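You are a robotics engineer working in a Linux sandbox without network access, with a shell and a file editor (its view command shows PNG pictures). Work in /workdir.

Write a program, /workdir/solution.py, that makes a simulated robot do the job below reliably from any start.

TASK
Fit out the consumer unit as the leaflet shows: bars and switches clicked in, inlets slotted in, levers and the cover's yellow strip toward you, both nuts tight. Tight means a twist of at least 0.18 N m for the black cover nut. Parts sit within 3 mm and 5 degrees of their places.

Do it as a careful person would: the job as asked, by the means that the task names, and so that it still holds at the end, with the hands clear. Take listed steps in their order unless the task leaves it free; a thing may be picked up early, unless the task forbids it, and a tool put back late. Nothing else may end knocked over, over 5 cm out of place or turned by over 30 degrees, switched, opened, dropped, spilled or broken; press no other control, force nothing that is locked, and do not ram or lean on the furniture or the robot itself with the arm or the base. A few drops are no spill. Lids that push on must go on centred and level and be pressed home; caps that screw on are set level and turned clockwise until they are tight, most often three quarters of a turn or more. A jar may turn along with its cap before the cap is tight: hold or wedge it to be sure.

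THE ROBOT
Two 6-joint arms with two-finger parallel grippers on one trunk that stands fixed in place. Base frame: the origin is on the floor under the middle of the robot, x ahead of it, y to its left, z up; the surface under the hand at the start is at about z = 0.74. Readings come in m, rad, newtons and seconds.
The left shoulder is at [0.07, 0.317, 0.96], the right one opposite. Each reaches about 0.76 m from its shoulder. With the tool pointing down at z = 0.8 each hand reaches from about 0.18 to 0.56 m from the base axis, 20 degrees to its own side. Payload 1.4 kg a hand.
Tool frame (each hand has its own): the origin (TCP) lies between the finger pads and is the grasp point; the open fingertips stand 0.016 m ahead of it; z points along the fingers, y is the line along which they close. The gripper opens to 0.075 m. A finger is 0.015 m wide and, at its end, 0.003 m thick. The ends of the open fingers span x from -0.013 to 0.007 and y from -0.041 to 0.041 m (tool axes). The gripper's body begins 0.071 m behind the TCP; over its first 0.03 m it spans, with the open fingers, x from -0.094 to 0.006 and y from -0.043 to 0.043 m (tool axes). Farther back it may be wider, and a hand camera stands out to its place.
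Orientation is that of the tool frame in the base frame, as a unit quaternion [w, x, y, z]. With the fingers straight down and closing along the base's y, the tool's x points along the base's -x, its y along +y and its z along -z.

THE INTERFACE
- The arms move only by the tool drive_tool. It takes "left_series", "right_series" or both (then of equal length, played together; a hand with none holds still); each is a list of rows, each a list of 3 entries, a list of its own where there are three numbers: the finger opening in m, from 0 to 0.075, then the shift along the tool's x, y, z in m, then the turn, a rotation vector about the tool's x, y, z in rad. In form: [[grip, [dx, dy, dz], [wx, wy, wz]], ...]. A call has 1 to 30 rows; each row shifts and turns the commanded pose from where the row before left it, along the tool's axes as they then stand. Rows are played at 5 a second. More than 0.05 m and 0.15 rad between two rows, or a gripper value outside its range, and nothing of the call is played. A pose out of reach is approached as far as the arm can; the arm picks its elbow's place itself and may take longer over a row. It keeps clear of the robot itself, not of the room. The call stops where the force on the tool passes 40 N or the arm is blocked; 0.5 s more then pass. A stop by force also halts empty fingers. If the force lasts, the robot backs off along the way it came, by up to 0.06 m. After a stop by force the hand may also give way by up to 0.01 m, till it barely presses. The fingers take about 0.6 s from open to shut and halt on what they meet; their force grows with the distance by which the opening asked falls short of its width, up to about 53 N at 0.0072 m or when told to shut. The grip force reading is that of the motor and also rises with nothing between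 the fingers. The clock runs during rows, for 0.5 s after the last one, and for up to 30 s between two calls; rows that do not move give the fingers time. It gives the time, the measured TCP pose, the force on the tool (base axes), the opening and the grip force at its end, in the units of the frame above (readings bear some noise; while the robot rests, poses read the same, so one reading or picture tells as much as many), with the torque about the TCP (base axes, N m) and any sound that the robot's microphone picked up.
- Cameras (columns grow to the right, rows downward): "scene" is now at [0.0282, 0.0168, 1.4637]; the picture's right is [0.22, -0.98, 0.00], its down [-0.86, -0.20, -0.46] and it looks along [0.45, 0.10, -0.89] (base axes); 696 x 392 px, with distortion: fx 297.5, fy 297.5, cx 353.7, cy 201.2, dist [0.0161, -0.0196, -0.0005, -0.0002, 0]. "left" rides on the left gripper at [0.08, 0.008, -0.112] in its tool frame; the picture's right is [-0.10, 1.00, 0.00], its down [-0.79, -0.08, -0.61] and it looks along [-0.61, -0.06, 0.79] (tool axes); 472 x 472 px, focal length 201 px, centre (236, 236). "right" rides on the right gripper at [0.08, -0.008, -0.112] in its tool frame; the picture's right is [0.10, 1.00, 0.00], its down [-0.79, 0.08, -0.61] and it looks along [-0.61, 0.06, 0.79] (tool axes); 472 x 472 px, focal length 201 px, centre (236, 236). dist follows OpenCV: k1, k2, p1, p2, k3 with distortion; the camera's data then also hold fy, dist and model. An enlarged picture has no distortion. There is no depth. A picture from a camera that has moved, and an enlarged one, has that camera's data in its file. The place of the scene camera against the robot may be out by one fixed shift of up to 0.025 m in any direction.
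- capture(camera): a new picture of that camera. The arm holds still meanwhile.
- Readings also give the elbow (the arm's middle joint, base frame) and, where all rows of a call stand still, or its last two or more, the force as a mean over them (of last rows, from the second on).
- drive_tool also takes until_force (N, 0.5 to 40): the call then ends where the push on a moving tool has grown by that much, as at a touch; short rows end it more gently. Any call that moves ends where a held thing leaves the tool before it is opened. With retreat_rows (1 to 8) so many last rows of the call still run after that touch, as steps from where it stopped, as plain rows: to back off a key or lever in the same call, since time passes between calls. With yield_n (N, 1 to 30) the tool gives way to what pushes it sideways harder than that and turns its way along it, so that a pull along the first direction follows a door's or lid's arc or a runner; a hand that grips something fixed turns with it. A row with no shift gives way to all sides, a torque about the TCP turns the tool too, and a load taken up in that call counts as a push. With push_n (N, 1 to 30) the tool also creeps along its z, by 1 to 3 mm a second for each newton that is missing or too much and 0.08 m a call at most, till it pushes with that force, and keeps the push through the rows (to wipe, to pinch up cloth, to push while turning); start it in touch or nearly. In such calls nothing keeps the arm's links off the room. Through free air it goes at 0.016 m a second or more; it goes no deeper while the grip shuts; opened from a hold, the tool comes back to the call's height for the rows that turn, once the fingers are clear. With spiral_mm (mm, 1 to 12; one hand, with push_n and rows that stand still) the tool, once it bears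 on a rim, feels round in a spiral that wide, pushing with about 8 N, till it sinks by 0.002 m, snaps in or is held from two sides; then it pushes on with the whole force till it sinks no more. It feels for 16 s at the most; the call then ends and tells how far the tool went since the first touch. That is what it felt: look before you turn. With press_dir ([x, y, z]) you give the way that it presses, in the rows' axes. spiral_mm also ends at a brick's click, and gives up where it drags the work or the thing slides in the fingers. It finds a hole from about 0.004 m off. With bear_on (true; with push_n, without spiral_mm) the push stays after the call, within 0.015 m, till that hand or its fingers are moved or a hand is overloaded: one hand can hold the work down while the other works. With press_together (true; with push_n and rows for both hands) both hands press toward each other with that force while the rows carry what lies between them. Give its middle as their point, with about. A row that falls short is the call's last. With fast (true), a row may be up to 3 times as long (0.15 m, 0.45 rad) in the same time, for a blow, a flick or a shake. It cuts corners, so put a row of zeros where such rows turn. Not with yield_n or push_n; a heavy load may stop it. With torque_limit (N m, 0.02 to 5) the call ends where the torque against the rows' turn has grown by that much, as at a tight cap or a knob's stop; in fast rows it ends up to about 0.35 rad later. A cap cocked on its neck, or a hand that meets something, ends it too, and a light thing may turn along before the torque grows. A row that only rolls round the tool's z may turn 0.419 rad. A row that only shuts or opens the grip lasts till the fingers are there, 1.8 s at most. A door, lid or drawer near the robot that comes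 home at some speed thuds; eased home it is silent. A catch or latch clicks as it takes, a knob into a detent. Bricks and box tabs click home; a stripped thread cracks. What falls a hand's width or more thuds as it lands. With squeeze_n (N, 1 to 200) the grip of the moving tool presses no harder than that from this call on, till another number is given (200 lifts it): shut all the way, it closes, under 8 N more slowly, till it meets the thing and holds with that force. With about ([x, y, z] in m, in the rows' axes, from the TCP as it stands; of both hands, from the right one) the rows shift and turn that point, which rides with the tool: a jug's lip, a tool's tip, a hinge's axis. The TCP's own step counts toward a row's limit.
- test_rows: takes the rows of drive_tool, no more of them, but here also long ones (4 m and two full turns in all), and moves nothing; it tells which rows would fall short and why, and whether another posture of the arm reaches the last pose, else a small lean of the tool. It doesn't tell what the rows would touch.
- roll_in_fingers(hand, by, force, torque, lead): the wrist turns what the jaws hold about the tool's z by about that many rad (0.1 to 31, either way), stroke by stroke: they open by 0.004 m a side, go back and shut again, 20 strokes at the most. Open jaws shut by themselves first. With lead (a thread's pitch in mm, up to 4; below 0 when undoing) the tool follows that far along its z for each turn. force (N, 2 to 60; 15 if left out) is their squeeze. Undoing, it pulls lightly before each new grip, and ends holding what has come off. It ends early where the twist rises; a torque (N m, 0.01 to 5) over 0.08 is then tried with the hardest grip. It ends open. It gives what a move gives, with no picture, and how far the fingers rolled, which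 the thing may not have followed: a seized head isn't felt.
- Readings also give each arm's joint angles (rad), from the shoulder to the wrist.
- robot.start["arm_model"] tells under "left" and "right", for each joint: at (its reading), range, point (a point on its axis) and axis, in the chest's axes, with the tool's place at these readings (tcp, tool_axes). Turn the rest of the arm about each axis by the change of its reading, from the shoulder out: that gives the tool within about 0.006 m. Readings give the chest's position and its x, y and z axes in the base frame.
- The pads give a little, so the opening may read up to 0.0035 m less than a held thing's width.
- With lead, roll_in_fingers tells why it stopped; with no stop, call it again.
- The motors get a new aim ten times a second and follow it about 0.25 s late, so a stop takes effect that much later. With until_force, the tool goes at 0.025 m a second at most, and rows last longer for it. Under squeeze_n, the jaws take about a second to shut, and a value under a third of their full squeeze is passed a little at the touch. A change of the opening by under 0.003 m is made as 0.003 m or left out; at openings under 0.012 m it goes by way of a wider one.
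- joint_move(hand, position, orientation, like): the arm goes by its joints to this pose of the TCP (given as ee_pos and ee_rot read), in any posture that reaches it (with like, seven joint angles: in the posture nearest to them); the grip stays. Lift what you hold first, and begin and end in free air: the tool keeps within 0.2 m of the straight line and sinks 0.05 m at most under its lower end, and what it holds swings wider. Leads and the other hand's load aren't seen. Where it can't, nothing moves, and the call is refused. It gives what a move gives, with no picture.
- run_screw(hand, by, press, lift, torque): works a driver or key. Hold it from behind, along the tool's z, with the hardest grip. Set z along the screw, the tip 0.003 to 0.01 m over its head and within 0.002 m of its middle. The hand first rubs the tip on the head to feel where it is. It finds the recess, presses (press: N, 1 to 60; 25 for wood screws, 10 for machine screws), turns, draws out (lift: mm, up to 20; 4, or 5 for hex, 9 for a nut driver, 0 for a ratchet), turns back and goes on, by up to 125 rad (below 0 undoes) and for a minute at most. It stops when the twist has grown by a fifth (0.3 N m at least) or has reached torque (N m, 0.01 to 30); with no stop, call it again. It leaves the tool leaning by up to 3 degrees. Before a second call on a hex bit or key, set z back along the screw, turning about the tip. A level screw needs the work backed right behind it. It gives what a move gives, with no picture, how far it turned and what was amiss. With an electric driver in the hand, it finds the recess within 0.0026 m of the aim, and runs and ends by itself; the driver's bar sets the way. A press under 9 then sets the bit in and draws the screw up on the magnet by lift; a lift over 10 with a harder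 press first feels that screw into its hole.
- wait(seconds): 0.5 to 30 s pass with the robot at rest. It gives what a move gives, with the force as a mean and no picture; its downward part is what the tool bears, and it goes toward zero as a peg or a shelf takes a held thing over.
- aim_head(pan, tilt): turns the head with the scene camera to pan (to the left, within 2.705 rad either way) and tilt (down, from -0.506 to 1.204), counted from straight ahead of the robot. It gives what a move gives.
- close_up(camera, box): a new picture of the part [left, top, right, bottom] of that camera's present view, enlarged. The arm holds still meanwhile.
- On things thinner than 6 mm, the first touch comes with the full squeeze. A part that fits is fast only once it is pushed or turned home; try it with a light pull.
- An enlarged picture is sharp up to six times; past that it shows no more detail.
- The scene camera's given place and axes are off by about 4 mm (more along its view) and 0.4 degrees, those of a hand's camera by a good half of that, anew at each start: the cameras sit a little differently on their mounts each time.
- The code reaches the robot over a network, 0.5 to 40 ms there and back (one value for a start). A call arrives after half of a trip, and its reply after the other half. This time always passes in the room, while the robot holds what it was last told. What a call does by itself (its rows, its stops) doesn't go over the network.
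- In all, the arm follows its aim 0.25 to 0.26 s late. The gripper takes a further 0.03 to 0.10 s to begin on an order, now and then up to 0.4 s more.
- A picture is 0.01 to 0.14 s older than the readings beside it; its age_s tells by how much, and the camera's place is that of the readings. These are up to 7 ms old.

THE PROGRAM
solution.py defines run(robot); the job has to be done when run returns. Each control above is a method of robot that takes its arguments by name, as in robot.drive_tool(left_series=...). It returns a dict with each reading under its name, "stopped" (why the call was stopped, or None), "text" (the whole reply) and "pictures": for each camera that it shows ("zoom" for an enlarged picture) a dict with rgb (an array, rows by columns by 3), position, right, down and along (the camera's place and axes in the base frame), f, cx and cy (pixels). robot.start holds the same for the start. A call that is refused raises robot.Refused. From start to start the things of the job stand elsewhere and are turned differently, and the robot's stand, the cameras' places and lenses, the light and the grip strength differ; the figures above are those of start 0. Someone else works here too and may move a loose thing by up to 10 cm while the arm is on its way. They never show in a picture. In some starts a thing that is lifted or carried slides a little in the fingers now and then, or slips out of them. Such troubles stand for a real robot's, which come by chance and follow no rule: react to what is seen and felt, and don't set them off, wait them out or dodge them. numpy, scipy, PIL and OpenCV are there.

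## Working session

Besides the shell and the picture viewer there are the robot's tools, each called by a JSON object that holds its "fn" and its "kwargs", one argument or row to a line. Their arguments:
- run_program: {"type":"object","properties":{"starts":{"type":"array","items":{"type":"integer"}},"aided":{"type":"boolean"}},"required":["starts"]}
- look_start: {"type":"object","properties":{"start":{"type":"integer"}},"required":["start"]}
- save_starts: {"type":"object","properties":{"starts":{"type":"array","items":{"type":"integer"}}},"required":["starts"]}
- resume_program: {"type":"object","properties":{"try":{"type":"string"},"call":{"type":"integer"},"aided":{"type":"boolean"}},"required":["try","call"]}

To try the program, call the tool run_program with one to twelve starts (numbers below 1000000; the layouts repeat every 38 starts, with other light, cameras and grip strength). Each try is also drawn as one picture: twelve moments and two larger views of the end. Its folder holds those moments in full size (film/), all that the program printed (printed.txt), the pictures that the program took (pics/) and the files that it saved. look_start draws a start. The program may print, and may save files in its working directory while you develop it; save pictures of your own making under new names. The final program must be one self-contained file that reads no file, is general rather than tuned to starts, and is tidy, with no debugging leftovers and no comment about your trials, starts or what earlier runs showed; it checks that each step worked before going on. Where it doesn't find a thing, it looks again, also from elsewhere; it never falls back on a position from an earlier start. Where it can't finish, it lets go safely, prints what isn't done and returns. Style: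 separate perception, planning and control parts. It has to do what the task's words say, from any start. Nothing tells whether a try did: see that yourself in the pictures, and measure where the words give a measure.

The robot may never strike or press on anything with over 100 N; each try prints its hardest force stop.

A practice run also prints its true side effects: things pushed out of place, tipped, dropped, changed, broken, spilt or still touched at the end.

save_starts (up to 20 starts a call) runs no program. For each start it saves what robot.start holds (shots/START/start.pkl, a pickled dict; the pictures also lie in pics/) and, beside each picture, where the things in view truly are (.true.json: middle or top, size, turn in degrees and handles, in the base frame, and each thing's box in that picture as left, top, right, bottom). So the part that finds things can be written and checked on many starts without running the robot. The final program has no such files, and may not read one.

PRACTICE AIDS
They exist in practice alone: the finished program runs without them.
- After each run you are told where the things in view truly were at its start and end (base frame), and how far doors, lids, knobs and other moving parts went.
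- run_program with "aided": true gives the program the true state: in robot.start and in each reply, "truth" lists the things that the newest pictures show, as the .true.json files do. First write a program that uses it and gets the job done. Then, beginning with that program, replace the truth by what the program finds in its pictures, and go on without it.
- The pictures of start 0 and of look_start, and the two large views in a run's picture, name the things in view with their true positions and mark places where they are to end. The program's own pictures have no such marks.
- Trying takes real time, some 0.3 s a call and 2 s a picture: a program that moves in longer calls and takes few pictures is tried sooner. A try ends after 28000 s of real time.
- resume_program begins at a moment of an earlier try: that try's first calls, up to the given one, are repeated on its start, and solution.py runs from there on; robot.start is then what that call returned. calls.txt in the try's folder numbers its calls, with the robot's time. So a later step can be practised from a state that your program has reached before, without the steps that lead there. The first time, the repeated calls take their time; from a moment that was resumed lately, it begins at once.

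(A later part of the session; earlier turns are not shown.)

```bash
cd /workdir/dev && cat src/h_plan.py
```

```text
# ======================================================================================
# Planning: grasps, set-downs and ways
# ======================================================================================

PAD = np.array([-1, 0, 8]) * MM  # the point of the tool that is put on a pinch
OPEN, FINGER_GAP = 0.075, 6 * MM
TILTS = np.arange(0, 360, 5) * DEG


def mirrored(*points):
    return sorted({(sx * x, sy * y, z) for x, y, z in points for sx in SIDES for sy in SIDES})


def pinches(kind):
    """Where a thing can be held: closing axis, width, points (mm), cost to carry and to mount it so."""
    never = np.inf
    if kind in SWITCHES:
        width, aside = (17.7, 2.5) if kind == "breaker" else (35.7, 7)
        return [(EY, 44.2, [(0, 0, 56)], 0, 0), (EY, 44.2, [(0, 0, 59)], 0.05, 0.05),
                (EY, 44.2, mirrored((aside, 0, 59)), 0.1, 0.1), (EX, width, [(0, 0, 48)], 0.1, never),
                (EX, width, mirrored((0, 28, 35)), 0.4, never), (EZ, 44, mirrored((aside, 34, 22)), 0.5, never)]
    if kind in BARS:
        return [(EY, 13, [(0, 0, 12)], 0, 0), (EY, 13, [(0, 0, 14.5)], 0.1, 0.1),
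                (EX, 60, mirrored((0, 3.5, 11)), 0.05, never), (EX, 60, mirrored((0, 4.5, 14)), 0.15, never),
                (EX, 60, mirrored((0, 6, 14)), 0.3, never), (EX, 60, [(0, 0, 16.5)], 0.3, 0.8),
                (EZ, 26, mirrored((0, 3.5, 13)), 0.2, never), (EZ, 26, mirrored((14, 6, 13)), 0.4, never)]
    if kind == "inlet":
        return [(EY, 14.8, [(0, 0, 22)], 0, 0), (EY, 14.8, [(0, 0, 29)], 0.1, 0.1),
                (EX, 44, [(0, 0, 24)], 0.2, never), (EX, 44, [(0, 0, 35), (0, 0, 37.5)], 0.4, 0.8),
                (EX, 44, mirrored((0, 2.5, 24), (0, 5, 26)), 0.3, never), (EZ, 36, mirrored((0, 2.5, 18)), 0.2, never)]
    if kind == "nut":
        return [(EX, 24, [(0, 0, 21)], 0, 0), (EX, 24, mirrored((0, 0, 15), (0, 2.5, 23)), 0.3, never)]
    return [(EY, 52.8, [(0, 0, 43)], 0, 0), (EY, 52.8, [(0, 0, 45.5)], 0.2, 0.2),
            (EY, 52.8, mirrored((40, 0, 43)), 0.5, 0.5), (EY, 52.8, mirrored((80, 0, 43)), 1.2, never)]


class Grasps:
    """All grasps of one kind of thing, as arrays over (pinch and side, tilt)."""

    def __init__(self, kind):
        poses, rest = [], []
        for axis, width, points, carry, mount in pinches(kind):
            for point, side in itertools.product(points, SIDES):
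                across = np.roll(axis, 1)
                R = rot(TILTS[:, None] * axis) @ np.column_stack([np.cross(side * axis, across), side * axis, across])
                poses.append(pose(np.array(point) * MM - R @ PAD, R))
                rest.append((width * MM, carry, mount))
        self.T = np.array(poses)
        self.width, carry, self.mount_cost = np.repeat(np.array(rest).T[..., None], len(TILTS), 2)
        centres = gripper_points(self.T, self.width + 2 * FINGER_GAP)
        slack = (SHAPES[kind].distance(centres, 0.04) - GRIPPER[:, 3]).min(-1)
        self.cost = np.where(slack > 1.4 * MM, carry, np.inf)
        if kind in SWITCHES:  # the fingers should not reach along the nose of the neighbour on the left
            x, _, z = np.moveaxis(centres, -1, 0)
            beyond = np.where(z < 66 * MM, GRIPPER[:, 3] - x - SHAPES[kind].high[0], 0).max(-1)
            self.mount_cost = self.mount_cost + 0.07 * beyond / MM


grasps_of = functools.cache(Grasps)


def gripper_spheres():
    """Spheres that fill the shut gripper: centre, radius, and the side to which each opens."""
    rows = [(88, 0, -123, 17, 0)] + [(x, 0, -122, 9, 0) for x in (0, 20, 40, 60)]
    rows += [(-44, 0, z, 30, 0) for z in (-100, -130, -160)] + [(-83, 0, -98, 15, 0)]
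    rows += [(x, y, -76, 12, 0) for x in (-82, -57, -31, -6) for y in (-33, -11, 11, 33)]
    for side in SIDES:
        rows += [(x, side * y, z, 2, side) for x, z in ((-92, -54), (4, -54), (-44, -65)) for y in (6, 18, 30)]
        for z in (14.6, 10, 5, -1, -8, -16, -25, -35, -48):
            back = np.interp(-z, (-16, 34, 48), (-5, -54, -78))
            radius = np.interp(-z, (-16, 10, 52), (1.3, 4, 13))
            count = int(np.ceil((6.5 - back) / (radius + 6))) + 1
            rows += [(x, side * radius, z, radius, side) for x in np.linspace(back + 1.4 * radius, 6.5 - radius, count)]
    return np.array(rows) * (MM, MM, MM, MM, 1)


GRIPPER = gripper_spheres()


def gripper_points(T, opening):
    local = GRIPPER[:, :3] + (np.asarray(opening)[..., None] / 2 * GRIPPER[:, 4])[..., None] * EY
    return local @ np.swapaxes(T[..., :3, :3], -1, -2) + T[..., None, :3, 3]


def hand_points(kinematics, T, opening):
    centres = gripper_points(T, opening)
    centres[:, :5] += kinematics.camera_skew * GRIPPER[:5, :1] * T[:, None, :3, 1]
    return centres


def arm_spheres(model, q, opening):
    """Centres and radii, margins included, of spheres round gripper, wrist and forearm."""
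    joints, axes, T = model.rough_chain(q)
    wrist = [joints[:, 4] + s * axes[:, 4] for s in (0, 0.035, 0.07)]
    forearm = [joints[:, 3] + s * (joints[:, 2] - joints[:, 3]) for s in (0, 0.2, 0.4)]
    centres = np.concatenate([hand_points(model.kinematics, T, opening), np.stack(wrist + forearm, 1)], 1)
    return centres, np.r_[GRIPPER[:, 3] + 0.03 * np.linalg.norm(GRIPPER[:, :3] - 2 * PAD, axis=1), [0.048] * 6]


def room_to_itself(kinematics, q, opening):
    """How far the hand keeps from trunk and upper arm as the robot reckons it, less a margin."""
    joints, _, T = kinematics.chain(q)
    centres = hand_points(kinematics, T, opening)
    upper, offsets = joints[:, 2:3] - joints[:, 1:2], centres - joints[:, 1:2]
    along = np.clip((offsets * upper).sum(2, keepdims=True) / kinematics.UPPER ** 2, -0.3, 1)
    to_arm = (np.linalg.norm(offsets - along * upper, axis=2) - GRIPPER[:, 3]).min(1) - 0.05
    radii = GRIPPER[:, 3] + 0.026 * (np.arange(len(GRIPPER)) == 0)
    return np.minimum(to_arm, slack(centres, radii, [Body("trunk", np.eye(4))], 0.04)[:, 0]) - 7 * MM


def slack(centres, radii, bodies, far=0.03):
    """For each set of spheres, its distance from each body, up to `far`."""
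    result = np.full((len(centres), len(bodies)), far)
    points, radii = centres.reshape(-1, 3), np.broadcast_to(radii, centres.shape[:2]).ravel()
    (x, y, z), reach = np.ascontiguousarray(points.T), radii + far
    for k, body in enumerate(bodies):
        middle, half = body.middle, np.abs(body.T[:3, :3]) @ (body.shape.high - body.shape.middle)
        close = np.flatnonzero(np.abs(y - middle[1]) < half[1] + reach)
        close = close[(np.abs(x[close] - middle[0]) < half[0] + reach[close]) & (z[close] < middle[2] + half[2] + reach[close])]
        if len(close):
            distance = body.shape.distance(apply(inv(body.T), points[close]), reach[close]) - radii[close]
            np.minimum.at(result[:, k], close // centres.shape[1], distance)
    return result


def same_poses(kind, T):
    """The poses in which a thing looks and fits as in this one."""
    count = 24 if kind == "nut" else 2 if kind in BARS + ("inlet",) else 1
    return list(T @ pose(rotation=rot(np.arange(count)[:, None] * 2 * np.pi / count * EZ)))


def skewed(tools, angle):
    """Tool poses turned about the upright through their pads."""
    R = rot(angle * EZ) @ tools[..., :3, :3]
    return pose(tools[..., :3, 3] + (tools[..., :3, :3] - R) @ PAD, R)


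def opening_for(width, skew=0):
    return np.minimum(width + 2 * FINGER_GAP + 0.07 * abs(skew), OPEN)


# A pose of a thing along its way. With a skew, the fingers come at an angle and turn the thing as they shut.
Stage = collections.namedtuple("Stage", "role T price skew", defaults=(0, 0))
Move = collections.namedtuple("Move", "cost grasp hand width opening source pick place target final blockers")


class Planner:
    """Finds the cheapest chain of grasps and set-downs that brings a thing to its place."""
    LIFT = 0.06
    LEAST_ROOM = 0.07
    BLOCKER_COST = 2.5

    def __init__(self, world, models):
        self.world, self.models = world, models
        self.shunned = []  # hands and tool poses that have failed

    def free_spots(self, body, away_from=(), count=6):
        """Roomy places on the table, well apart and within easy reach."""
        x, y = np.mgrid[0.235:0.62:0.015, -0.66:0.67:0.015].reshape(2, -1)
        spots = np.column_stack([x, y, np.full_like(x, TABLE_Z)])
        need = 0.1 if body.kind == "cover" else body.shape.radius
        room = slack(spots[:, None], 0.0, self.world.others(body), need + 0.08).min(1) - need
        room = np.minimum(room, 3 * (self.world.inside_table(spots) - need - 0.01))
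        reach = np.array([np.linalg.norm(spots[:, :2] - m.kinematics.root[:2], axis=1) for m in self.models.values()])
        usable = (room > 8 * MM) & (reach.min(0) < 0.52)
        for other in away_from:
            usable &= np.linalg.norm(spots - other.middle, axis=1) > 0.15
        strain = np.maximum(np.abs(reach - 0.38) - 0.06, 0)
        chosen = []
        for cost in itertools.islice(itertools.cycle((strain[0], strain[1], strain.sum(0))), count):
            worth = np.where(usable, room - cost - 0.05 * np.linalg.norm(spots - body.middle, axis=1), -np.inf)
            if worth.max() > -np.inf:
                chosen.append(spots[worth.argmax()])
                usable &= np.linalg.norm(spots - chosen[-1], axis=1) > 0.07
        return chosen

    def _stations(self, body, away_from=()):
        """Poses in which the thing could be set down on the way: as it rests now, or upright."""
        up = np.round(body.T[2, :3])
        ups = [EZ] if up[2] > 0 else [EZ, up] if up[2] == 0 and body.kind != "nut" else [EZ, FALLEN_UPS["nut"][1]]
        return [resting(body.kind, up, x, y, yaw) for x, y, _ in self.free_spots(body, away_from)
                for up in ups for yaw in np.arange(0, 360, 20) * DEG]

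    def _strain(self, hand, tools):
        """What it costs an arm to take these poses; infinite where it cannot."""
        model = self.models[hand]
        (q, room), (_, above) = (model.rough_joints(shifted(tools, z * EZ)) for z in (0, self.LIFT))
        room = np.minimum(np.minimum(room, above), 1.25 - np.abs(q[..., 4]))
        cost = 0.3 * (1 + tools[..., 2, 2]) + 0.5 * np.exp(-np.abs(room) / 0.12) + np.exp(-(model.kinematics.bend(q) / 0.55) ** 2)
        return np.where(room > self.LEAST_ROOM, cost, np.inf)

    def _reach_costs(self, grasps, stages):
        """Costs over (stage, hand, pinch, tilt) as far as the arms' reach and the table decide them."""
        costs = np.full((len(stages), len(HANDS)) + grasps.cost.shape, np.inf, np.float32)
        poses = np.array([stage.T for stage in stages])
        sorts = np.array([(stage.skew, stage.price, *stage.T[2].round(4)) for stage in stages])
        for sort in np.unique(sorts, axis=0):
            rows = np.flatnonzero((sorts == sort).all(1))
            T = poses[rows[0]] @ grasps.T
            level = (np.abs(T[..., 2, 1]) < 0.2) & (T[..., 2, 2] < -0.2) & np.isfinite(grasps.cost)
            low = gripper_points(T[level], grasps.width[level])[..., 2] - GRIPPER[:, 3] + 0.04 * (GRIPPER[:, 2] - 0.016)
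            pinch, tilt = np.argwhere(level)[low.min(1) > TABLE_Z + MM].T
            tools = skewed(poses[rows, None] @ grasps.T[pinch, tilt], sort[0])
            for h, hand in enumerate(HANDS):
                costs[rows[:, None], h, pinch, tilt] = sort[1] + grasps.cost[pinch, tilt] / 2 + self._strain(hand, tools)
        return costs

    def _slack(self, hand, tools, opening, bodies):
        """The room between the arm and each body; the last is the trunk, which overhangs the table."""
        model = self.models[hand]
        q, above = (model.rough_joints(shifted(tools, z * EZ))[0] for z in (0, self.LIFT))
        gaps = slack(*arm_spheres(model, q, opening), bodies, 0.012)
        for joints in (q, (q + above) / 2, above) * int(tools[:, 0, 3].min() < 0.38):
            gaps[:, -1] = np.minimum(gaps[:, -1], room_to_itself(model.kinematics, joints, opening))
        return gaps

    def _add_clutter(self, costs, grasps, stage, bodies, prices):
        """Adds to one stage's costs what it takes to pass close by bodies or to move them away."""
        for h, hand in enumerate(HANDS):
            open_ = np.isfinite(costs[h])
            if open_.any():
                tools = skewed(stage.T @ grasps.T[open_], stage.skew)
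                gaps = self._slack(hand, tools, opening_for(grasps.width[open_], stage.skew), bodies)
                costs[h][open_] += np.where(gaps < MM, prices, 0).sum(1) + 0.4 * np.exp(-np.abs(gaps).min(1) / (3 * MM))

    def _stages(self, body, place, keep):
        """Where a thing can be taken, set down on the way and mounted; a switch may go on the rail leaning."""
        if body.kind == "nut":
            stages = [Stage("start", T) for T in same_poses("nut", body.T)]
        else:
            skews = (0,) if body.kind == "cover" else (0, 1, -1, 2, -2, 3, -3)
            stages = [Stage("start", body.T, 0.6 * abs(k) ** 1.6, 11 * DEG * k) for k in skews]
        stages += [Stage("station", T) for T in self._stations(body, keep)]
        if place is not None:
            stages += [Stage("goal", T) for T in same_poses(body.kind, place)]
            for lean in (2.5, 5, 7.5, 10) * (body.kind in SWITCHES):
                stages.append(Stage("goal", place @ turned(np.eye(4), lean * DEG * EX, (0, -0.025, 0.005)), 0.14 * lean))
        return stages

    def first_move(self, body, place=None, keep=(), grasp=None):
        """The first move toward a place in the unit, or, without one, out of the way of those to keep."""
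        grasps, others, stages = grasps_of(body.kind), self.world.others(body), self._stages(body, place, keep)
        role, costs = np.array([stage.role for stage in stages]), self._reach_costs(grasps, stages)
        upright = -grasps.T[..., 2, 2]
        costs[role == "goal"] += grasps.mount_cost + (2.5 if body.kind in BARS + SWITCHES else 0.7) * (1 - upright)
        for (hand, tool), (node, stage) in itertools.product(self.shunned, enumerate(stages)):
            if np.linalg.norm(stage.T[:3, 3] - tool[:3, 3]) < 0.09:
                tools = skewed(stage.T @ grasps.T, stage.skew)
                alike = np.einsum("ij,...ij", tool[:3, :3], tools[..., :3, :3]) > 2.9
                costs[node, HANDS.index(hand)] += 0.6 * alike * (np.linalg.norm(tools[..., :3, 3] - tool[:3, 3], axis=-1) < 0.02)
        if grasp:
            costs[role == "start"] = np.inf
            costs[(0,) + grasp] = 0
        checked = np.zeros(len(stages), bool)
        checked[0] = bool(grasp)
        while True:
            cost, chain, (h, pinch, tilt) = self._cheapest(costs, role, "station" if place is None else "goal")
            if not np.isfinite(cost):
                return None
            if checked[chain].all():
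                break
            for node in set(chain) - set(np.flatnonzero(checked)):
                stage = stages[node]
                bodies = [body] * bool(stage.skew) + others
                movable = [not (b.fixed or b in (body, *keep) or b.kind == "cover" or stage.role == "station") for b in bodies]
                self._add_clutter(costs[node], grasps, stage, bodies, np.where(movable, self.BLOCKER_COST, np.inf))
                if stage.role == "station" and not self.world.has_room(body, stage.T):
                    costs[node] = np.inf
                checked[node] = True
        source, target = stages[chain[0]], stages[chain[1]]
        pick, width = skewed(source.T @ grasps.T[pinch, tilt], source.skew), grasps.width[pinch, tilt]
        final = target.role == "goal"
        lean = 0 if final else min(self.LEANS, key=lambda k: costs[chain[1], h, pinch].take(tilt + k, mode="wrap") + self.LEANS[k])
        tool = target.T @ grasps.T[pinch].take(tilt + lean, 0, mode="wrap")
        openings = opening_for(width, np.array([source.skew, 0]))
        gaps = self._slack(HANDS[h], np.array([pick, tool]), openings, others).min(0)
        blockers = [other for other, room in zip(others, gaps) if room < MM]
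        self.skew = source.skew
        return Move(cost, (h, pinch, tilt), HANDS[h], width, openings[0], source.T, pick, tool, target.T, final, blockers)

    def poke(self, point):
        """A hand and a pose in which its shut fingertips bear on a point from above; or None."""
        yaw, tilt = np.mgrid[0:360:10, -32:33:4].reshape(2, -1, 1) * DEG
        R = rot(yaw * EZ) @ rot((np.pi + tilt) * EY)
        corner = np.where(R[:, 2, :1] < 0, (6.5, 0, 16), (-5, 0, 16)) * MM
        tools = pose(point - (R @ corner[..., None])[..., 0], R)
        costs = np.array([self._strain(hand, tools) + 4 * (1 + R[:, 2, 2]) + (tilt[:, 0] == 0) for hand in HANDS])
        for hand, row in zip(HANDS, costs):
            row[self._slack(hand, shifted(tools, 2 * MM * EZ), np.zeros(len(tools)), self.world.others(None)).min(1) < MM] = np.inf
        h, best = np.unravel_index(costs.argmin(), costs.shape)
        if np.isfinite(costs.min()):
            return HANDS[h], tools[best]

    def stroke(self, nut):
        """A hand, and the tool's poses in the nut's frame for a long clockwise stroke; or None."""
        grasps, others = grasps_of("nut"), self.world.others(nut)
        poses = np.array(same_poses("nut", nut.T))[::-1]
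        stages = [Stage("goal", T) for T in poses]
        costs = self._reach_costs(grasps, stages) + grasps.mount_cost + 1 + grasps.T[..., 2, 2]
        for stage_costs, stage in zip(costs, stages):
            self._add_clutter(stage_costs, grasps, stage, others, np.inf)
        counts = np.arange(3, 16)
        totals = np.array([sum(np.roll(costs, -k, 0) for k in range(count)) / count + 10 / (count - 1) for count in counts])
        length, first, h, pinch, tilt = np.unravel_index(totals.argmin(), totals.shape)
        if np.isfinite(totals.min()):
            return HANDS[h], inv(nut.T) @ np.roll(poses, -first, 0)[:counts[length]] @ grasps.T[pinch, tilt]

    # A thing may be let go leaning by so many steps of tilt, at this cost; it then settles by itself.
    LEANS = {0: 0, 1: 0.15, -1: 0.15, 2: 0.5, -2: 0.5}

    def _cheapest(self, costs, role, aim):
        """The cost of the best chain, the poses along it, and its first grasp."""
        arrive = costs.copy()
        for lean, price in self.LEANS.items():
            np.minimum(arrive, np.roll(costs, -lean, -1) + price, arrive, where=(role == "station")[:, None, None, None])
        leave, arrive = costs.reshape(len(costs), -1), arrive.reshape(len(costs), -1)
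        ends = np.where(role == aim, 0, np.inf).astype(np.float32)
        to_go = ends
        for _ in range(4):
            holding = arrive + np.where(role == "start", np.inf, to_go)[:, None]
            options = 1 + leave + holding.min(0)
            to_go = np.minimum(ends, options.min(1))
        chain = [np.where(role == "start", to_go, np.inf).argmin()]
        while role[chain[-1]] != aim and np.isfinite(to_go[chain[-1]]):
            chain.append(holding[:, options[chain[-1]].argmin()].argmin())
        return to_go[chain[0]], chain, np.unravel_index(options[chain[0]].argmin(), costs.shape[1:])


class Router:
    """Finds a way through free air for one arm and what it holds."""
    MARGIN = 0.025

    def __init__(self, world, model, opening, load):
        self.bodies, self.model, self.opening = world.others(None), model, opening
        self.load = load  # points on the held thing, in the tool's frame
        self.low, self.high = model.kinematics.low + 0.04, model.kinematics.high - 0.04
        self.low[1:3] = -0.6, -1.22

    def _spheres(self, q):
        centres, radii = arm_spheres(self.model, q, np.full(len(q), self.opening))
        T = self.model.rough_chain(q)[2]
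        load = self.load @ np.swapaxes(T[:, :3, :3], 1, 2) + T[:, None, :3, 3]
        return np.concatenate([centres, load], 1), np.r_[radii, np.zeros(len(self.load))]

    def _lifted(self, q, height):
        """A posture above this one with nothing lower than the height, leaning outward if need be."""
        centres, radii = self._spheres(q[None])
        rise = max(TABLE_Z + height - (centres[0, :, 2] - radii).min(), 0)
        T = shifted(self.model.rough_chain(q)[2], rise * EZ)
        out = np.array([np.cos(q[0]), np.sin(q[0]), 0])
        options = [shifted(turned(T, lean * np.cross(out, EZ)), -0.04 * lean * out) for lean in np.arange(0, 1, 0.04)]
        joints, room = self.model.rough_joints(np.array(options))
        return np.clip(joints[np.minimum(room, 0.06).argmax()], self.low, self.high)

    def _judge(self, corners):
        """The way through these corners, rounded off, and by how much it lacks room."""
        way = np.vstack([np.linspace(a, b, 3 + int(np.abs(b - a) @ (14, 14, 12, 7, 6, 4)), endpoint=False)
                         for a, b in zip(corners, corners[1:])] + [corners[-1]])
        way[1:-1] = (way[:-2] + 4 * way[1:-1] + way[2:]) / 6
        centres, radii = self._spheres(way)
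        room = np.minimum(slack(centres, radii, self.bodies, self.MARGIN).min(1), (centres[..., 2] - radii).min(1) - TABLE_Z)
        own = room_to_itself(self.model.kinematics, way, np.full(len(way), self.opening))
        need = self.MARGIN
        for end in (0, -1):
            away = np.linalg.norm(centres - centres[end], axis=2).min(1)
            need = np.minimum(need, room[end] - 3 * MM + 0.3 * np.maximum(away - 0.03, 0))
        return way, np.maximum(need - room, 0).sum() + np.maximum(min(own[0], own[-1], 0) - own, 0).sum()

    def way(self, start, goal):
        """Joint angles from start to goal, or None."""
        random, best, least = np.random.default_rng(0), None, np.inf
        for trial in range(250):
            if trial < 3:
                corners = np.array([start] + [self._lifted(q, 0.115 + 0.04 * trial) for q in (start, goal)] + [goal])
                corners = np.insert(corners, 2, corners[1:3].mean(0), 0)
            else:
                corners = best.copy()
                k = random.integers(1, 4)
                corners[k] = np.clip(corners[k] + random.normal(0, random.choice((0.05, 0.15, 0.4)), 6), self.low, self.high)
            way, lack = self._judge(corners)
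            if lack < 2 * MM:
                return way
            if lack < least:
                best, least = corners, lack
        return None

    def viewpoints(self, mount, points, count=240):
        """Postures all over the work space, high enough for an arm that is badly known, and which points each has in view."""
        q = np.random.default_rng(0).uniform((-1.1, -0.3, -0.9, -0.3, -0.9, -1.9), (1.1, 1.1, 1, 1.45, 0.9, 1.9), (25 * count, 6))
        T = self.model.rough_chain(q)[2]
        q = q[(T[:, 2, 2] < -0.6) & (np.abs(T[:, 2, 3] - 0.93) < 0.05)][:count]
        centres, radii = self._spheres(q)
        q = q[((centres[..., 2] - radii).min(1) > TABLE_Z + 0.125) & (slack(centres, radii, self.bodies, 0.07).min(1) > 0.06)]
        cameras = self.model.rough_chain(q)[2] @ mount
        x, y, z = np.moveaxis((points - cameras[:, None, :3, 3]) @ cameras[:, :3, :3], 2, 0)
        return q, (np.abs(x) < 0.8 * z) & (y > -z) & (y < 0.1 * z) & (z < 0.42)
```

```bash
cd /workdir/dev && cat src/i_arm.py src/g_world.py
```

```text
# ======================================================================================
# Control: one arm
# ======================================================================================


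class Trouble(Exception):
    """A step did not work as planned."""


class Lag:
    """Learns how far the command has to lead each joint.

    A Kalman filter holds six values each for: a plain offset, friction, friction that grows with
    the load, and sag under the load; its last value is the weight of the held thing.
    """
    SPREAD = np.r_[[0.002] * 6, [0.003] * 6, [0.03] * 6, [0.03] * 6, 0]
    JITTER = np.diag([0.55 * MM] * 3 + [0.002] * 3)  # of the tool's command

    def __init__(self, kinematics):
        self.kinematics = kinematics
        self.values = np.r_[[0] * 6, 0.006, 0.007, 0.007, 0.009, 0.009, 0.007, [0.05] * 6, [0] * 7]
        self.covariance = np.diag(self.SPREAD ** 2)

    def _terms(self, q, lead, centre):
        load = self.kinematics.weight_torques(q) / self.kinematics.STIFFNESS
        return np.column_stack([np.eye(6), np.diag(lead), np.diag(lead * np.abs(load)), np.diag(load),
                                self.kinematics.give(q, centre)[:, 2]])

    def predict(self, q, lead, centre):
        return self._terms(q, lead, centre) @ self.values

    def learn(self, q, lead, centre, lag, sliding_joints):
        H = self._terms(q, lead, centre)[sliding_joints]
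        jitter = np.linalg.solve(self.kinematics.jacobian(q), self.JITTER)[sliding_joints]
        spread = H @ self.covariance @ H.T + jitter @ jitter.T + 0.0015 ** 2 * np.eye(len(H))
        surprise = lag[sliding_joints] - H @ self.values
        gain = np.linalg.solve(spread, H @ self.covariance).T / max(1, surprise @ np.linalg.solve(spread, surprise) / 25)
        self.values += gain @ surprise
        self.covariance += np.diag(0.003 * self.SPREAD ** 2) - gain @ H @ self.covariance

    def restart(self, which, value, spread):
        """Sets some of the values anew."""
        self.values[which], self.covariance[which], self.covariance[:, which] = value, 0, 0
        self.covariance[which, which] = spread ** 2


class Arm:
    """Drives one arm to true poses in spite of its friction, and keeps track of what it holds."""
    ROW_SHIFT, ROW_TURN = 0.04, 0.13
    CLEAR_VIEW = (88, 0, 384, 296)  # the part of the hand camera's view above the gripper's body

    def __init__(self, robot, hand):
        self.robot, self.hand, start = robot, hand, robot.start
        self.kinematics = Kinematics(hand, start["arm_model"][hand], np.array(start["chest position"]))
        self.model, self.lag = ArmModel(self.kinematics), Lag(self.kinematics)
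        self.q, self.play = self.kinematics.from_reading(start[hand + "_joint angles"]), np.zeros(6)
        self.latches, self.slipped = 0, False
        self.note(start)
        self.mount = inv(self.read_pose) @ camera_pose(start["pictures"][hand])
        self.command, self.sent, self.grip = self.q, self.read_pose, OPEN
        self.colours = None
        self.held, self.hold = None, np.eye(4)

    def note(self, reply):
        q = self.kinematics.from_reading(reply[self.hand + "_joint angles"])
        self.model.moved(q - self.q)
        self.q, self.reply = q, reply
        heard = str(reply.get("heard"))
        self.latches += heard.count("snap") + heard.count("click") - heard.count("pop")
        self.opening = reply[self.hand + "_gripper_width"]
        self.force = np.array(reply[self.hand + "_wrist_force"])
        rotation = Rotation.from_quat(np.roll(reply[self.hand + "_ee_rot"], -1))
        self.read_pose = pose(reply[self.hand + "_ee_pos"], rotation.as_matrix())

    @property
    def pose(self):
        return self.model.tool(self.q, self.play)

    @property
    def held_pose(self):
        return self.pose @ self.hold

    def take(self, body):
        """Notes that the hand now holds this body, or nothing."""
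        self.held, self.hold = body, inv(self.pose) @ body.T if body else np.eye(4)
        self.slipped = False
        weight = WEIGHTS[body.kind] if body else 0
        self.lag.restart([-1], weight, 0.3 * weight)

    def jump(self, q):
        """Goes to these joint angles by the robot's own way; only for free air."""
        T = self.kinematics.forward(q)
        quaternion = np.roll(Rotation.from_matrix(T[:3, :3]).as_quat(), 1)
        self.play = np.clip(self.play + (q - self.q) / ArmModel.HALF_PLAY, -1, 1)
        self.note(self.robot.joint_move(hand=self.hand, position=T[:3, 3].tolist(), orientation=quaternion.tolist()))
        self.command, self.sent = np.array(q), T
        self.lag.restart(range(6), 0, 0.001)

    def lose_command(self):
        """Notes that the robot has set its command by itself, near the pose that it reads."""
        self.command, self.sent = self.q, self.kinematics.forward(self.q)
        self.lag.restart(range(6), 0, 0.015)

    def send(self, commands, **options):
        """Plays commanded joint angles as rows of the tool; rows count to four decimals."""
        rows = []
        for T in self.kinematics.forward(commands):
            count = int(max(np.divide(gap(self.sent, T), (0.049, 0.148)))) + 1
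            for part in between(self.sent, T, np.arange(1, count + 1) / count):
                step = inv(self.sent) @ part
                twist = np.r_[step[:3, 3], rotvec(step)].round(4)
                twist *= np.abs(twist).max() > 1.5e-4
                self.sent = self.sent @ pose(twist[:3], rot(twist[3:]))
                rows.append([float(self.grip), twist[:3].tolist(), twist[3:].tolist()])
        self.command = commands[-1]
        for first in range(0, len(rows), 30):
            self.note(self.robot.drive_tool(**{self.hand + "_series": rows[first:first + 30]}, **options))
            if self.reply["stopped"] or "out of reach" in self.reply["text"]:
                self.lose_command()
                self.slipped |= "left the tool" in self.reply["text"]
                raise Trouble("the %s arm fell short: %s" % (self.hand, self.reply["stopped"] or "out of reach"))

    def follow(self, way, speed=1.0, touching=False, **options):
        """Brings the joints' readings along a way, easing in and out and leading them by their friction."""
        way = np.vstack([self.q, way])
        poses = self.kinematics.forward(way)
        lengths = [max(np.divide(gap(a, b), (self.ROW_SHIFT, self.ROW_TURN))) for a, b in zip(poses, poses[1:])]
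        along = np.cumsum([0] + lengths)
        count = int(along[-1] / speed + min(4, along[-1])) + 3
        pace = np.minimum(np.minimum((np.arange(count) + 0.5) / 3, ((count - np.arange(count)) / 6) ** 2), 1)
        stops = along[-1] * np.cumsum(np.r_[0, pace]) / pace.sum()
        rows = np.column_stack([np.interp(stops, along, joint) for joint in way.T])
        if not touching and self.kinematics.bend(rows[-1]) < 0.8:
            rows = self._with_run_up(rows)
        centre = apply(self.hold, self.held.shape.middle) if self.held else PAD
        middle, full = (self.lag.predict(self.q, np.full(6, lead), centre) for lead in (0, 1))
        lead, commands = np.clip((self.command - self.q - middle) / (full - middle), -0.5, 0.5), []
        for before, after in zip(rows, rows[1:]):
            lead = np.clip(lead + (after - before) / 0.0015, -1, 1)
            self.play = np.clip(self.play + (after - before) / ArmModel.HALF_PLAY, -1, 1)
            commands.append(after + self.lag.predict(after, lead, centre))
        self.send(commands, **options)
        moved = (self.q - rows[0]) * lead > 0.006
        self.play = np.clip(self.play - (rows[-1] - self.q) / ArmModel.HALF_PLAY * ~moved, -1, 1)
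        log("follow", self.hand, rows[0], rows[-1], self.q, self.command, lead, len(commands), touching, self.held and self.held.kind, self.lag.values.copy())
        if not touching:
            self.lag.learn(self.q, lead, centre, self.command - self.q, moved & (np.abs(lead) == 1))

    def _with_run_up(self, rows):
        """Lets a nearly straight arm end by stretching; else its friction would take a side by chance."""
        bend = self.kinematics.bend(rows[-1])
        fold = (np.sqrt(bend ** 2 + 0.035) - bend) * np.array([0, -0.5, 1, -0.5, 0, 0])
        rows = np.vstack([rows, rows[-1], rows[-1]])
        rows[-5:] += np.outer((0.6, 1, 0.5, 0.15, 0), fold)
        return rows

    def joints_for(self, T):
        """The readings at which the tool gets to T from here, with the play taken up on the way."""
        change = self.model.joints(T, self.play) - self.q
        q = self.model.joints(T, np.where(np.abs(change) > 0.001, np.sign(change), self.play))
        return np.clip(q, self.kinematics.low + 0.02, self.kinematics.high - 0.02)

    def move(self, *poses, speed=0.3, **options):
        """Brings the tool through these poses in straight lines."""
        way = []
        for A, B in zip((self.pose,) + poses, poses):
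            count = int(max(np.divide(gap(A, B), (0.015, 0.2)))) + 1
            way += [self.joints_for(step) for step in between(A, B, np.arange(1, count + 1) / count)]
        self.follow(way, speed, **options)

    def twist(self, poses, torque, speed):
        """Turns a gripped thing through these poses; tells whether it has stopped the hand with this torque."""
        try:
            self.move(*poses, speed=speed, touching=True, torque_limit=torque)
        except Trouble:
            if "torque" not in (self.reply["stopped"] or ""):
                raise
            return True
        return False

    def push(self, force, point=PAD):
        """Adds a force at a point of the tool to what the tool bears on."""
        self.send(np.linspace(self.command, self.command + self.kinematics.give(self.q, point) @ force, 3)[1:])

    def set_grip(self, opening, **options):
        self.grip = min(opening, OPEN)
        self.send([self.command], **options)

    def fingers(self):
        T = self.pose
        return [Body("finger " + name, T @ pose(side * self.opening / 2 * EY)) for name, side in zip("-+", SIDES)]

    def picture(self, wide=False):
        if wide:
            data = self.robot.capture(camera=self.hand)["pictures"][self.hand]
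            data = dict(data, rgb=data["rgb"][:self.CLEAR_VIEW[3]])
        else:
            data = self.robot.close_up(camera=self.hand, box=list(self.CLEAR_VIEW))["pictures"]["zoom"]
        if self.colours is None:
            self.colours = colour_table(data["rgb"])
        return Picture(data, self.colours, self.pose @ self.mount)

    def find_own_fingers(self):
        """Corrects where the camera sits on the gripper."""
        picture = self.picture(wide=True)
        fit = Fit([picture], self.fingers(), [Freedom([picture], picture.T[:3, 3], 3 * MM)], (), (12, 6, 3, 3), 400)
        say("mount", self.hand, ((inv(self.pose) @ picture.T - self.mount)[:3, 3] / MM), fit.support())
        if fit.support()[0] > 0.5:
            self.mount = inv(self.pose) @ picture.T

    def look(self, world, wide=False):
        """Measures the tool, what it holds and the loose things near it; gives the picture's fit."""
        picture, start = self.picture(wide), self.pose
        seen = [body for body in world.bodies if body.kind != "leaflet"
                and np.linalg.norm(body.middle - start[:3, 3]) < body.shape.radius + (0.5 if wide else 0.3)
                and picture.holds(picture.project(apply(body.T, body.shape.points))).sum() > 30]
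        rest = [body for body in world.others(None) if body not in seen]
        held, before = [self.held] * bool(self.held), [body.T for body in seen]
        for attempt in range(3):
            root = self.model.doubt(self.q, self.play, attempt)
            picture.T, fingers = start @ self.mount, self.fingers()
            own = Freedom([picture] + fingers + held, start[:3, 3], basis=root)
            freedoms = [own] + [sliding(body, 2 * MM, 2 * DEG) for body in seen if not body.fixed]
            for body in held:
                body.T = start @ self.hold
                freedoms.append(gripped(body, start, picture))
            if np.linalg.norm(root[:3]) > 4 * MM:
                align_roughly(picture, own, world, fingers + held)
            fit = Fit([picture], seen + held or [world.unit], freedoms, fingers + rest, (12, 6, 3))
            share, count = fit.support(*seen)
            fit.picture, fit.good = picture, share > 0.5
            if fit.good:
                log("look", self.hand, self.q, self.play, start, picture.T @ inv(self.mount), root, np.linalg.inv(fit.information)[:6, :6], self.held and self.held.kind, self.force)
                self.model.learn(self.q, self.play, picture.T @ inv(self.mount), np.linalg.inv(fit.information)[:6, :6], attempt)
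                break
            for body, T in zip(seen, before):
                body.T = T
            if count < 150:
                break
        for body in held:
            self.hold_support = fit.support(body)[0]
            slide = inv(picture.T) @ body.T @ inv(inv(self.mount) @ self.hold)
            pad = pose(apply(inv(self.mount), PAD))
            if self.hold_support < 0.6 or max(np.divide(gap(slide @ pad, pad), (2 * MM, 3 * DEG))) > 1:
                self.hold_support = refit_held(picture, body, fingers + seen, picture.T @ inv(self.mount))
                say("  refit", self.hold_support, err(self.hold, self.mount @ inv(picture.T) @ body.T))
            if self.hold_support > 0.45:
                self.hold = self.mount @ inv(picture.T) @ body.T
        show(self, fit, start, attempt)
        return fit


class Head:
    """The scene camera, aimed at the table once and for all."""

    def __init__(self, robot):
        self.robot, self.colours = robot, None
        robot.aim_head(pan=0, tilt=1.05)
        whole = Picture(robot.capture(camera="scene")["pictures"]["scene"], None)
        self.T, self.width = whole.T, whole.size[0]
        self.band = np.clip(whole.project([(0.9, 0, TABLE_Z + 0.07), (0.125, 0, TABLE_Z)])[:, 1], 0, whole.size[1])

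    def picture(self, across=4, down=3):
        """The table, put together from so many enlarged parts."""
        rows = np.linspace(*self.band, down + 1).astype(int).tolist()
        columns = np.linspace(0, self.width, across + 1).astype(int).tolist()
        data = stitched([self.robot.close_up(camera="scene", box=[left, top, right, bottom])["pictures"]["zoom"]
                         for top, bottom in zip(rows, rows[1:]) for left, right in zip(columns, columns[1:])])
        if self.colours is None:
            self.colours = colour_table(data["rgb"])
        return Picture(data, self.colours, self.T)


class World:
    """What is known of the table and of the things on it."""

    def __init__(self, outline, bodies, trunk, kinds):
        self.bodies, self.trunk, self.kinds = bodies, trunk, kinds
        self.lost_at = []  # where the missing things were last known to be
        hull = ConvexHull(outline)
        self.table_edges = hull.equations

    def of_kind(self, kind):
        return [body for body in self.bodies if body.kind == kind]

    @property
    def unit(self):
        return self.of_kind("unit")[0]

    def loose(self, kind=None):
        return [body for body in self.bodies if not body.fixed and kind in (None, body.kind)]

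    def others(self, body):
        return [other for other in self.bodies + [self.trunk] if other is not body]

    def missing(self, held=()):
        known = collections.Counter(body.kind for body in self.bodies + list(held))
        return list((collections.Counter(self.kinds) - known).elements())

    def lose(self, body):
        self.bodies = [other for other in self.bodies if other is not body]
        self.lost_at.append(body.middle)

    def notice_gaps(self, picture):
        """Counts the loose things as lost in whose place the picture shows bare table."""
        for body in self.loose():
            corners = apply(body.T, body.shape.corners)
            if picture.holds(picture.project(corners)).mean() > 0.5:
                pixels, _ = picture.grid(corners, 200)
                scenery = Scenery(picture, [body])
                solid, _, shade = scenery.cast(pixels)
                top = (solid >= 0) & (shade[:, 0] > 0.95 * scenery.colour[solid, 0]) & (scenery.colour[solid] != BRASS).any(1)
                wood = (picture.classes_at(pixels[top]) == WOODEN).sum() / (top.sum() + 8)
                if wood > 0.25: say("  wood", body.kind, wood, picture.f)
                if wood > 0.62:
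                    self.lose(body)

    def review(self, picture):
        """Counts the loose things as lost whose edges the picture does not show."""
        for body in self.loose():
            twin = Body(body.kind, body.T)
            support, count = Fit([picture], [twin], [sliding(twin, 2 * MM, 2 * DEG)], self.others(body), (4, 3)).support()
            if support < 0.5 and count > 25:
                say("  review", body.kind, support, count)
                self.lose(body)

    def spots_in_view(self, picture, spots):
        pixels = picture.project(spots)
        return picture.holds(pixels, 0.08 * picture.size) & (Scenery(picture, self.others(None)).cast(pixels)[0] < 0)

    def hiding_places(self, scene):
        """Spots all over the table, weighted by how likely a thing lies there that the scene picture missed."""
        x, y = np.mgrid[0.14:0.8:0.02, -0.7:0.71:0.02].reshape(2, -1)
        spots = np.column_stack([x, y, np.full_like(x, TABLE_Z + 0.01)])
        spots = spots[(self.inside_table(spots + np.outer(x < 0.25, 0.05 * EX)) > 0) & (slack(spots[:, None], 0.0, self.bodies).min(1) > 0.008)]
        weights = 0.1 + ~self.spots_in_view(scene, spots) + 3 * (spots[:, 0] < 0.22) * (spots[:, 1] > -0.2)
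        for place in self.lost_at:
            weights += 5 * np.exp(-(np.linalg.norm((spots - place)[:, :2], axis=1) / 0.1) ** 2)
        return spots, weights

    def inside_table(self, points):
        """How far points lie inside the table's edge."""
        return -(points[:, :2] @ self.table_edges[:, :2].T + self.table_edges[:, 2]).max(1)

    def way_out(self, body):
        """The shift that brings a thing out from under the trunk."""
        points = apply(inv(self.trunk.T) @ body.T, body.shape.points) + (-6 * MM, 0, 0)
        front, side, _ = self.trunk.shape.high
        return (front - points[np.abs(points[:, 1]) < side + 0.012, 0]).max(initial=0) * np.array([1, 0, 0.1])

    def has_room(self, body, T):
        """Whether a thing could rest at T, on the table and clear of all others."""
        points = apply(T, body.shape.points[:300])
        overhang = 0.03 if body.kind == "cover" else -0.01
        return self.inside_table(points).min() > -overhang and not self.way_out(Body(body.kind, T)).any() and all(
            other.shape.distance(apply(inv(other.T), points), 0.01).min() > 8 * MM for other in self.others(body))
```

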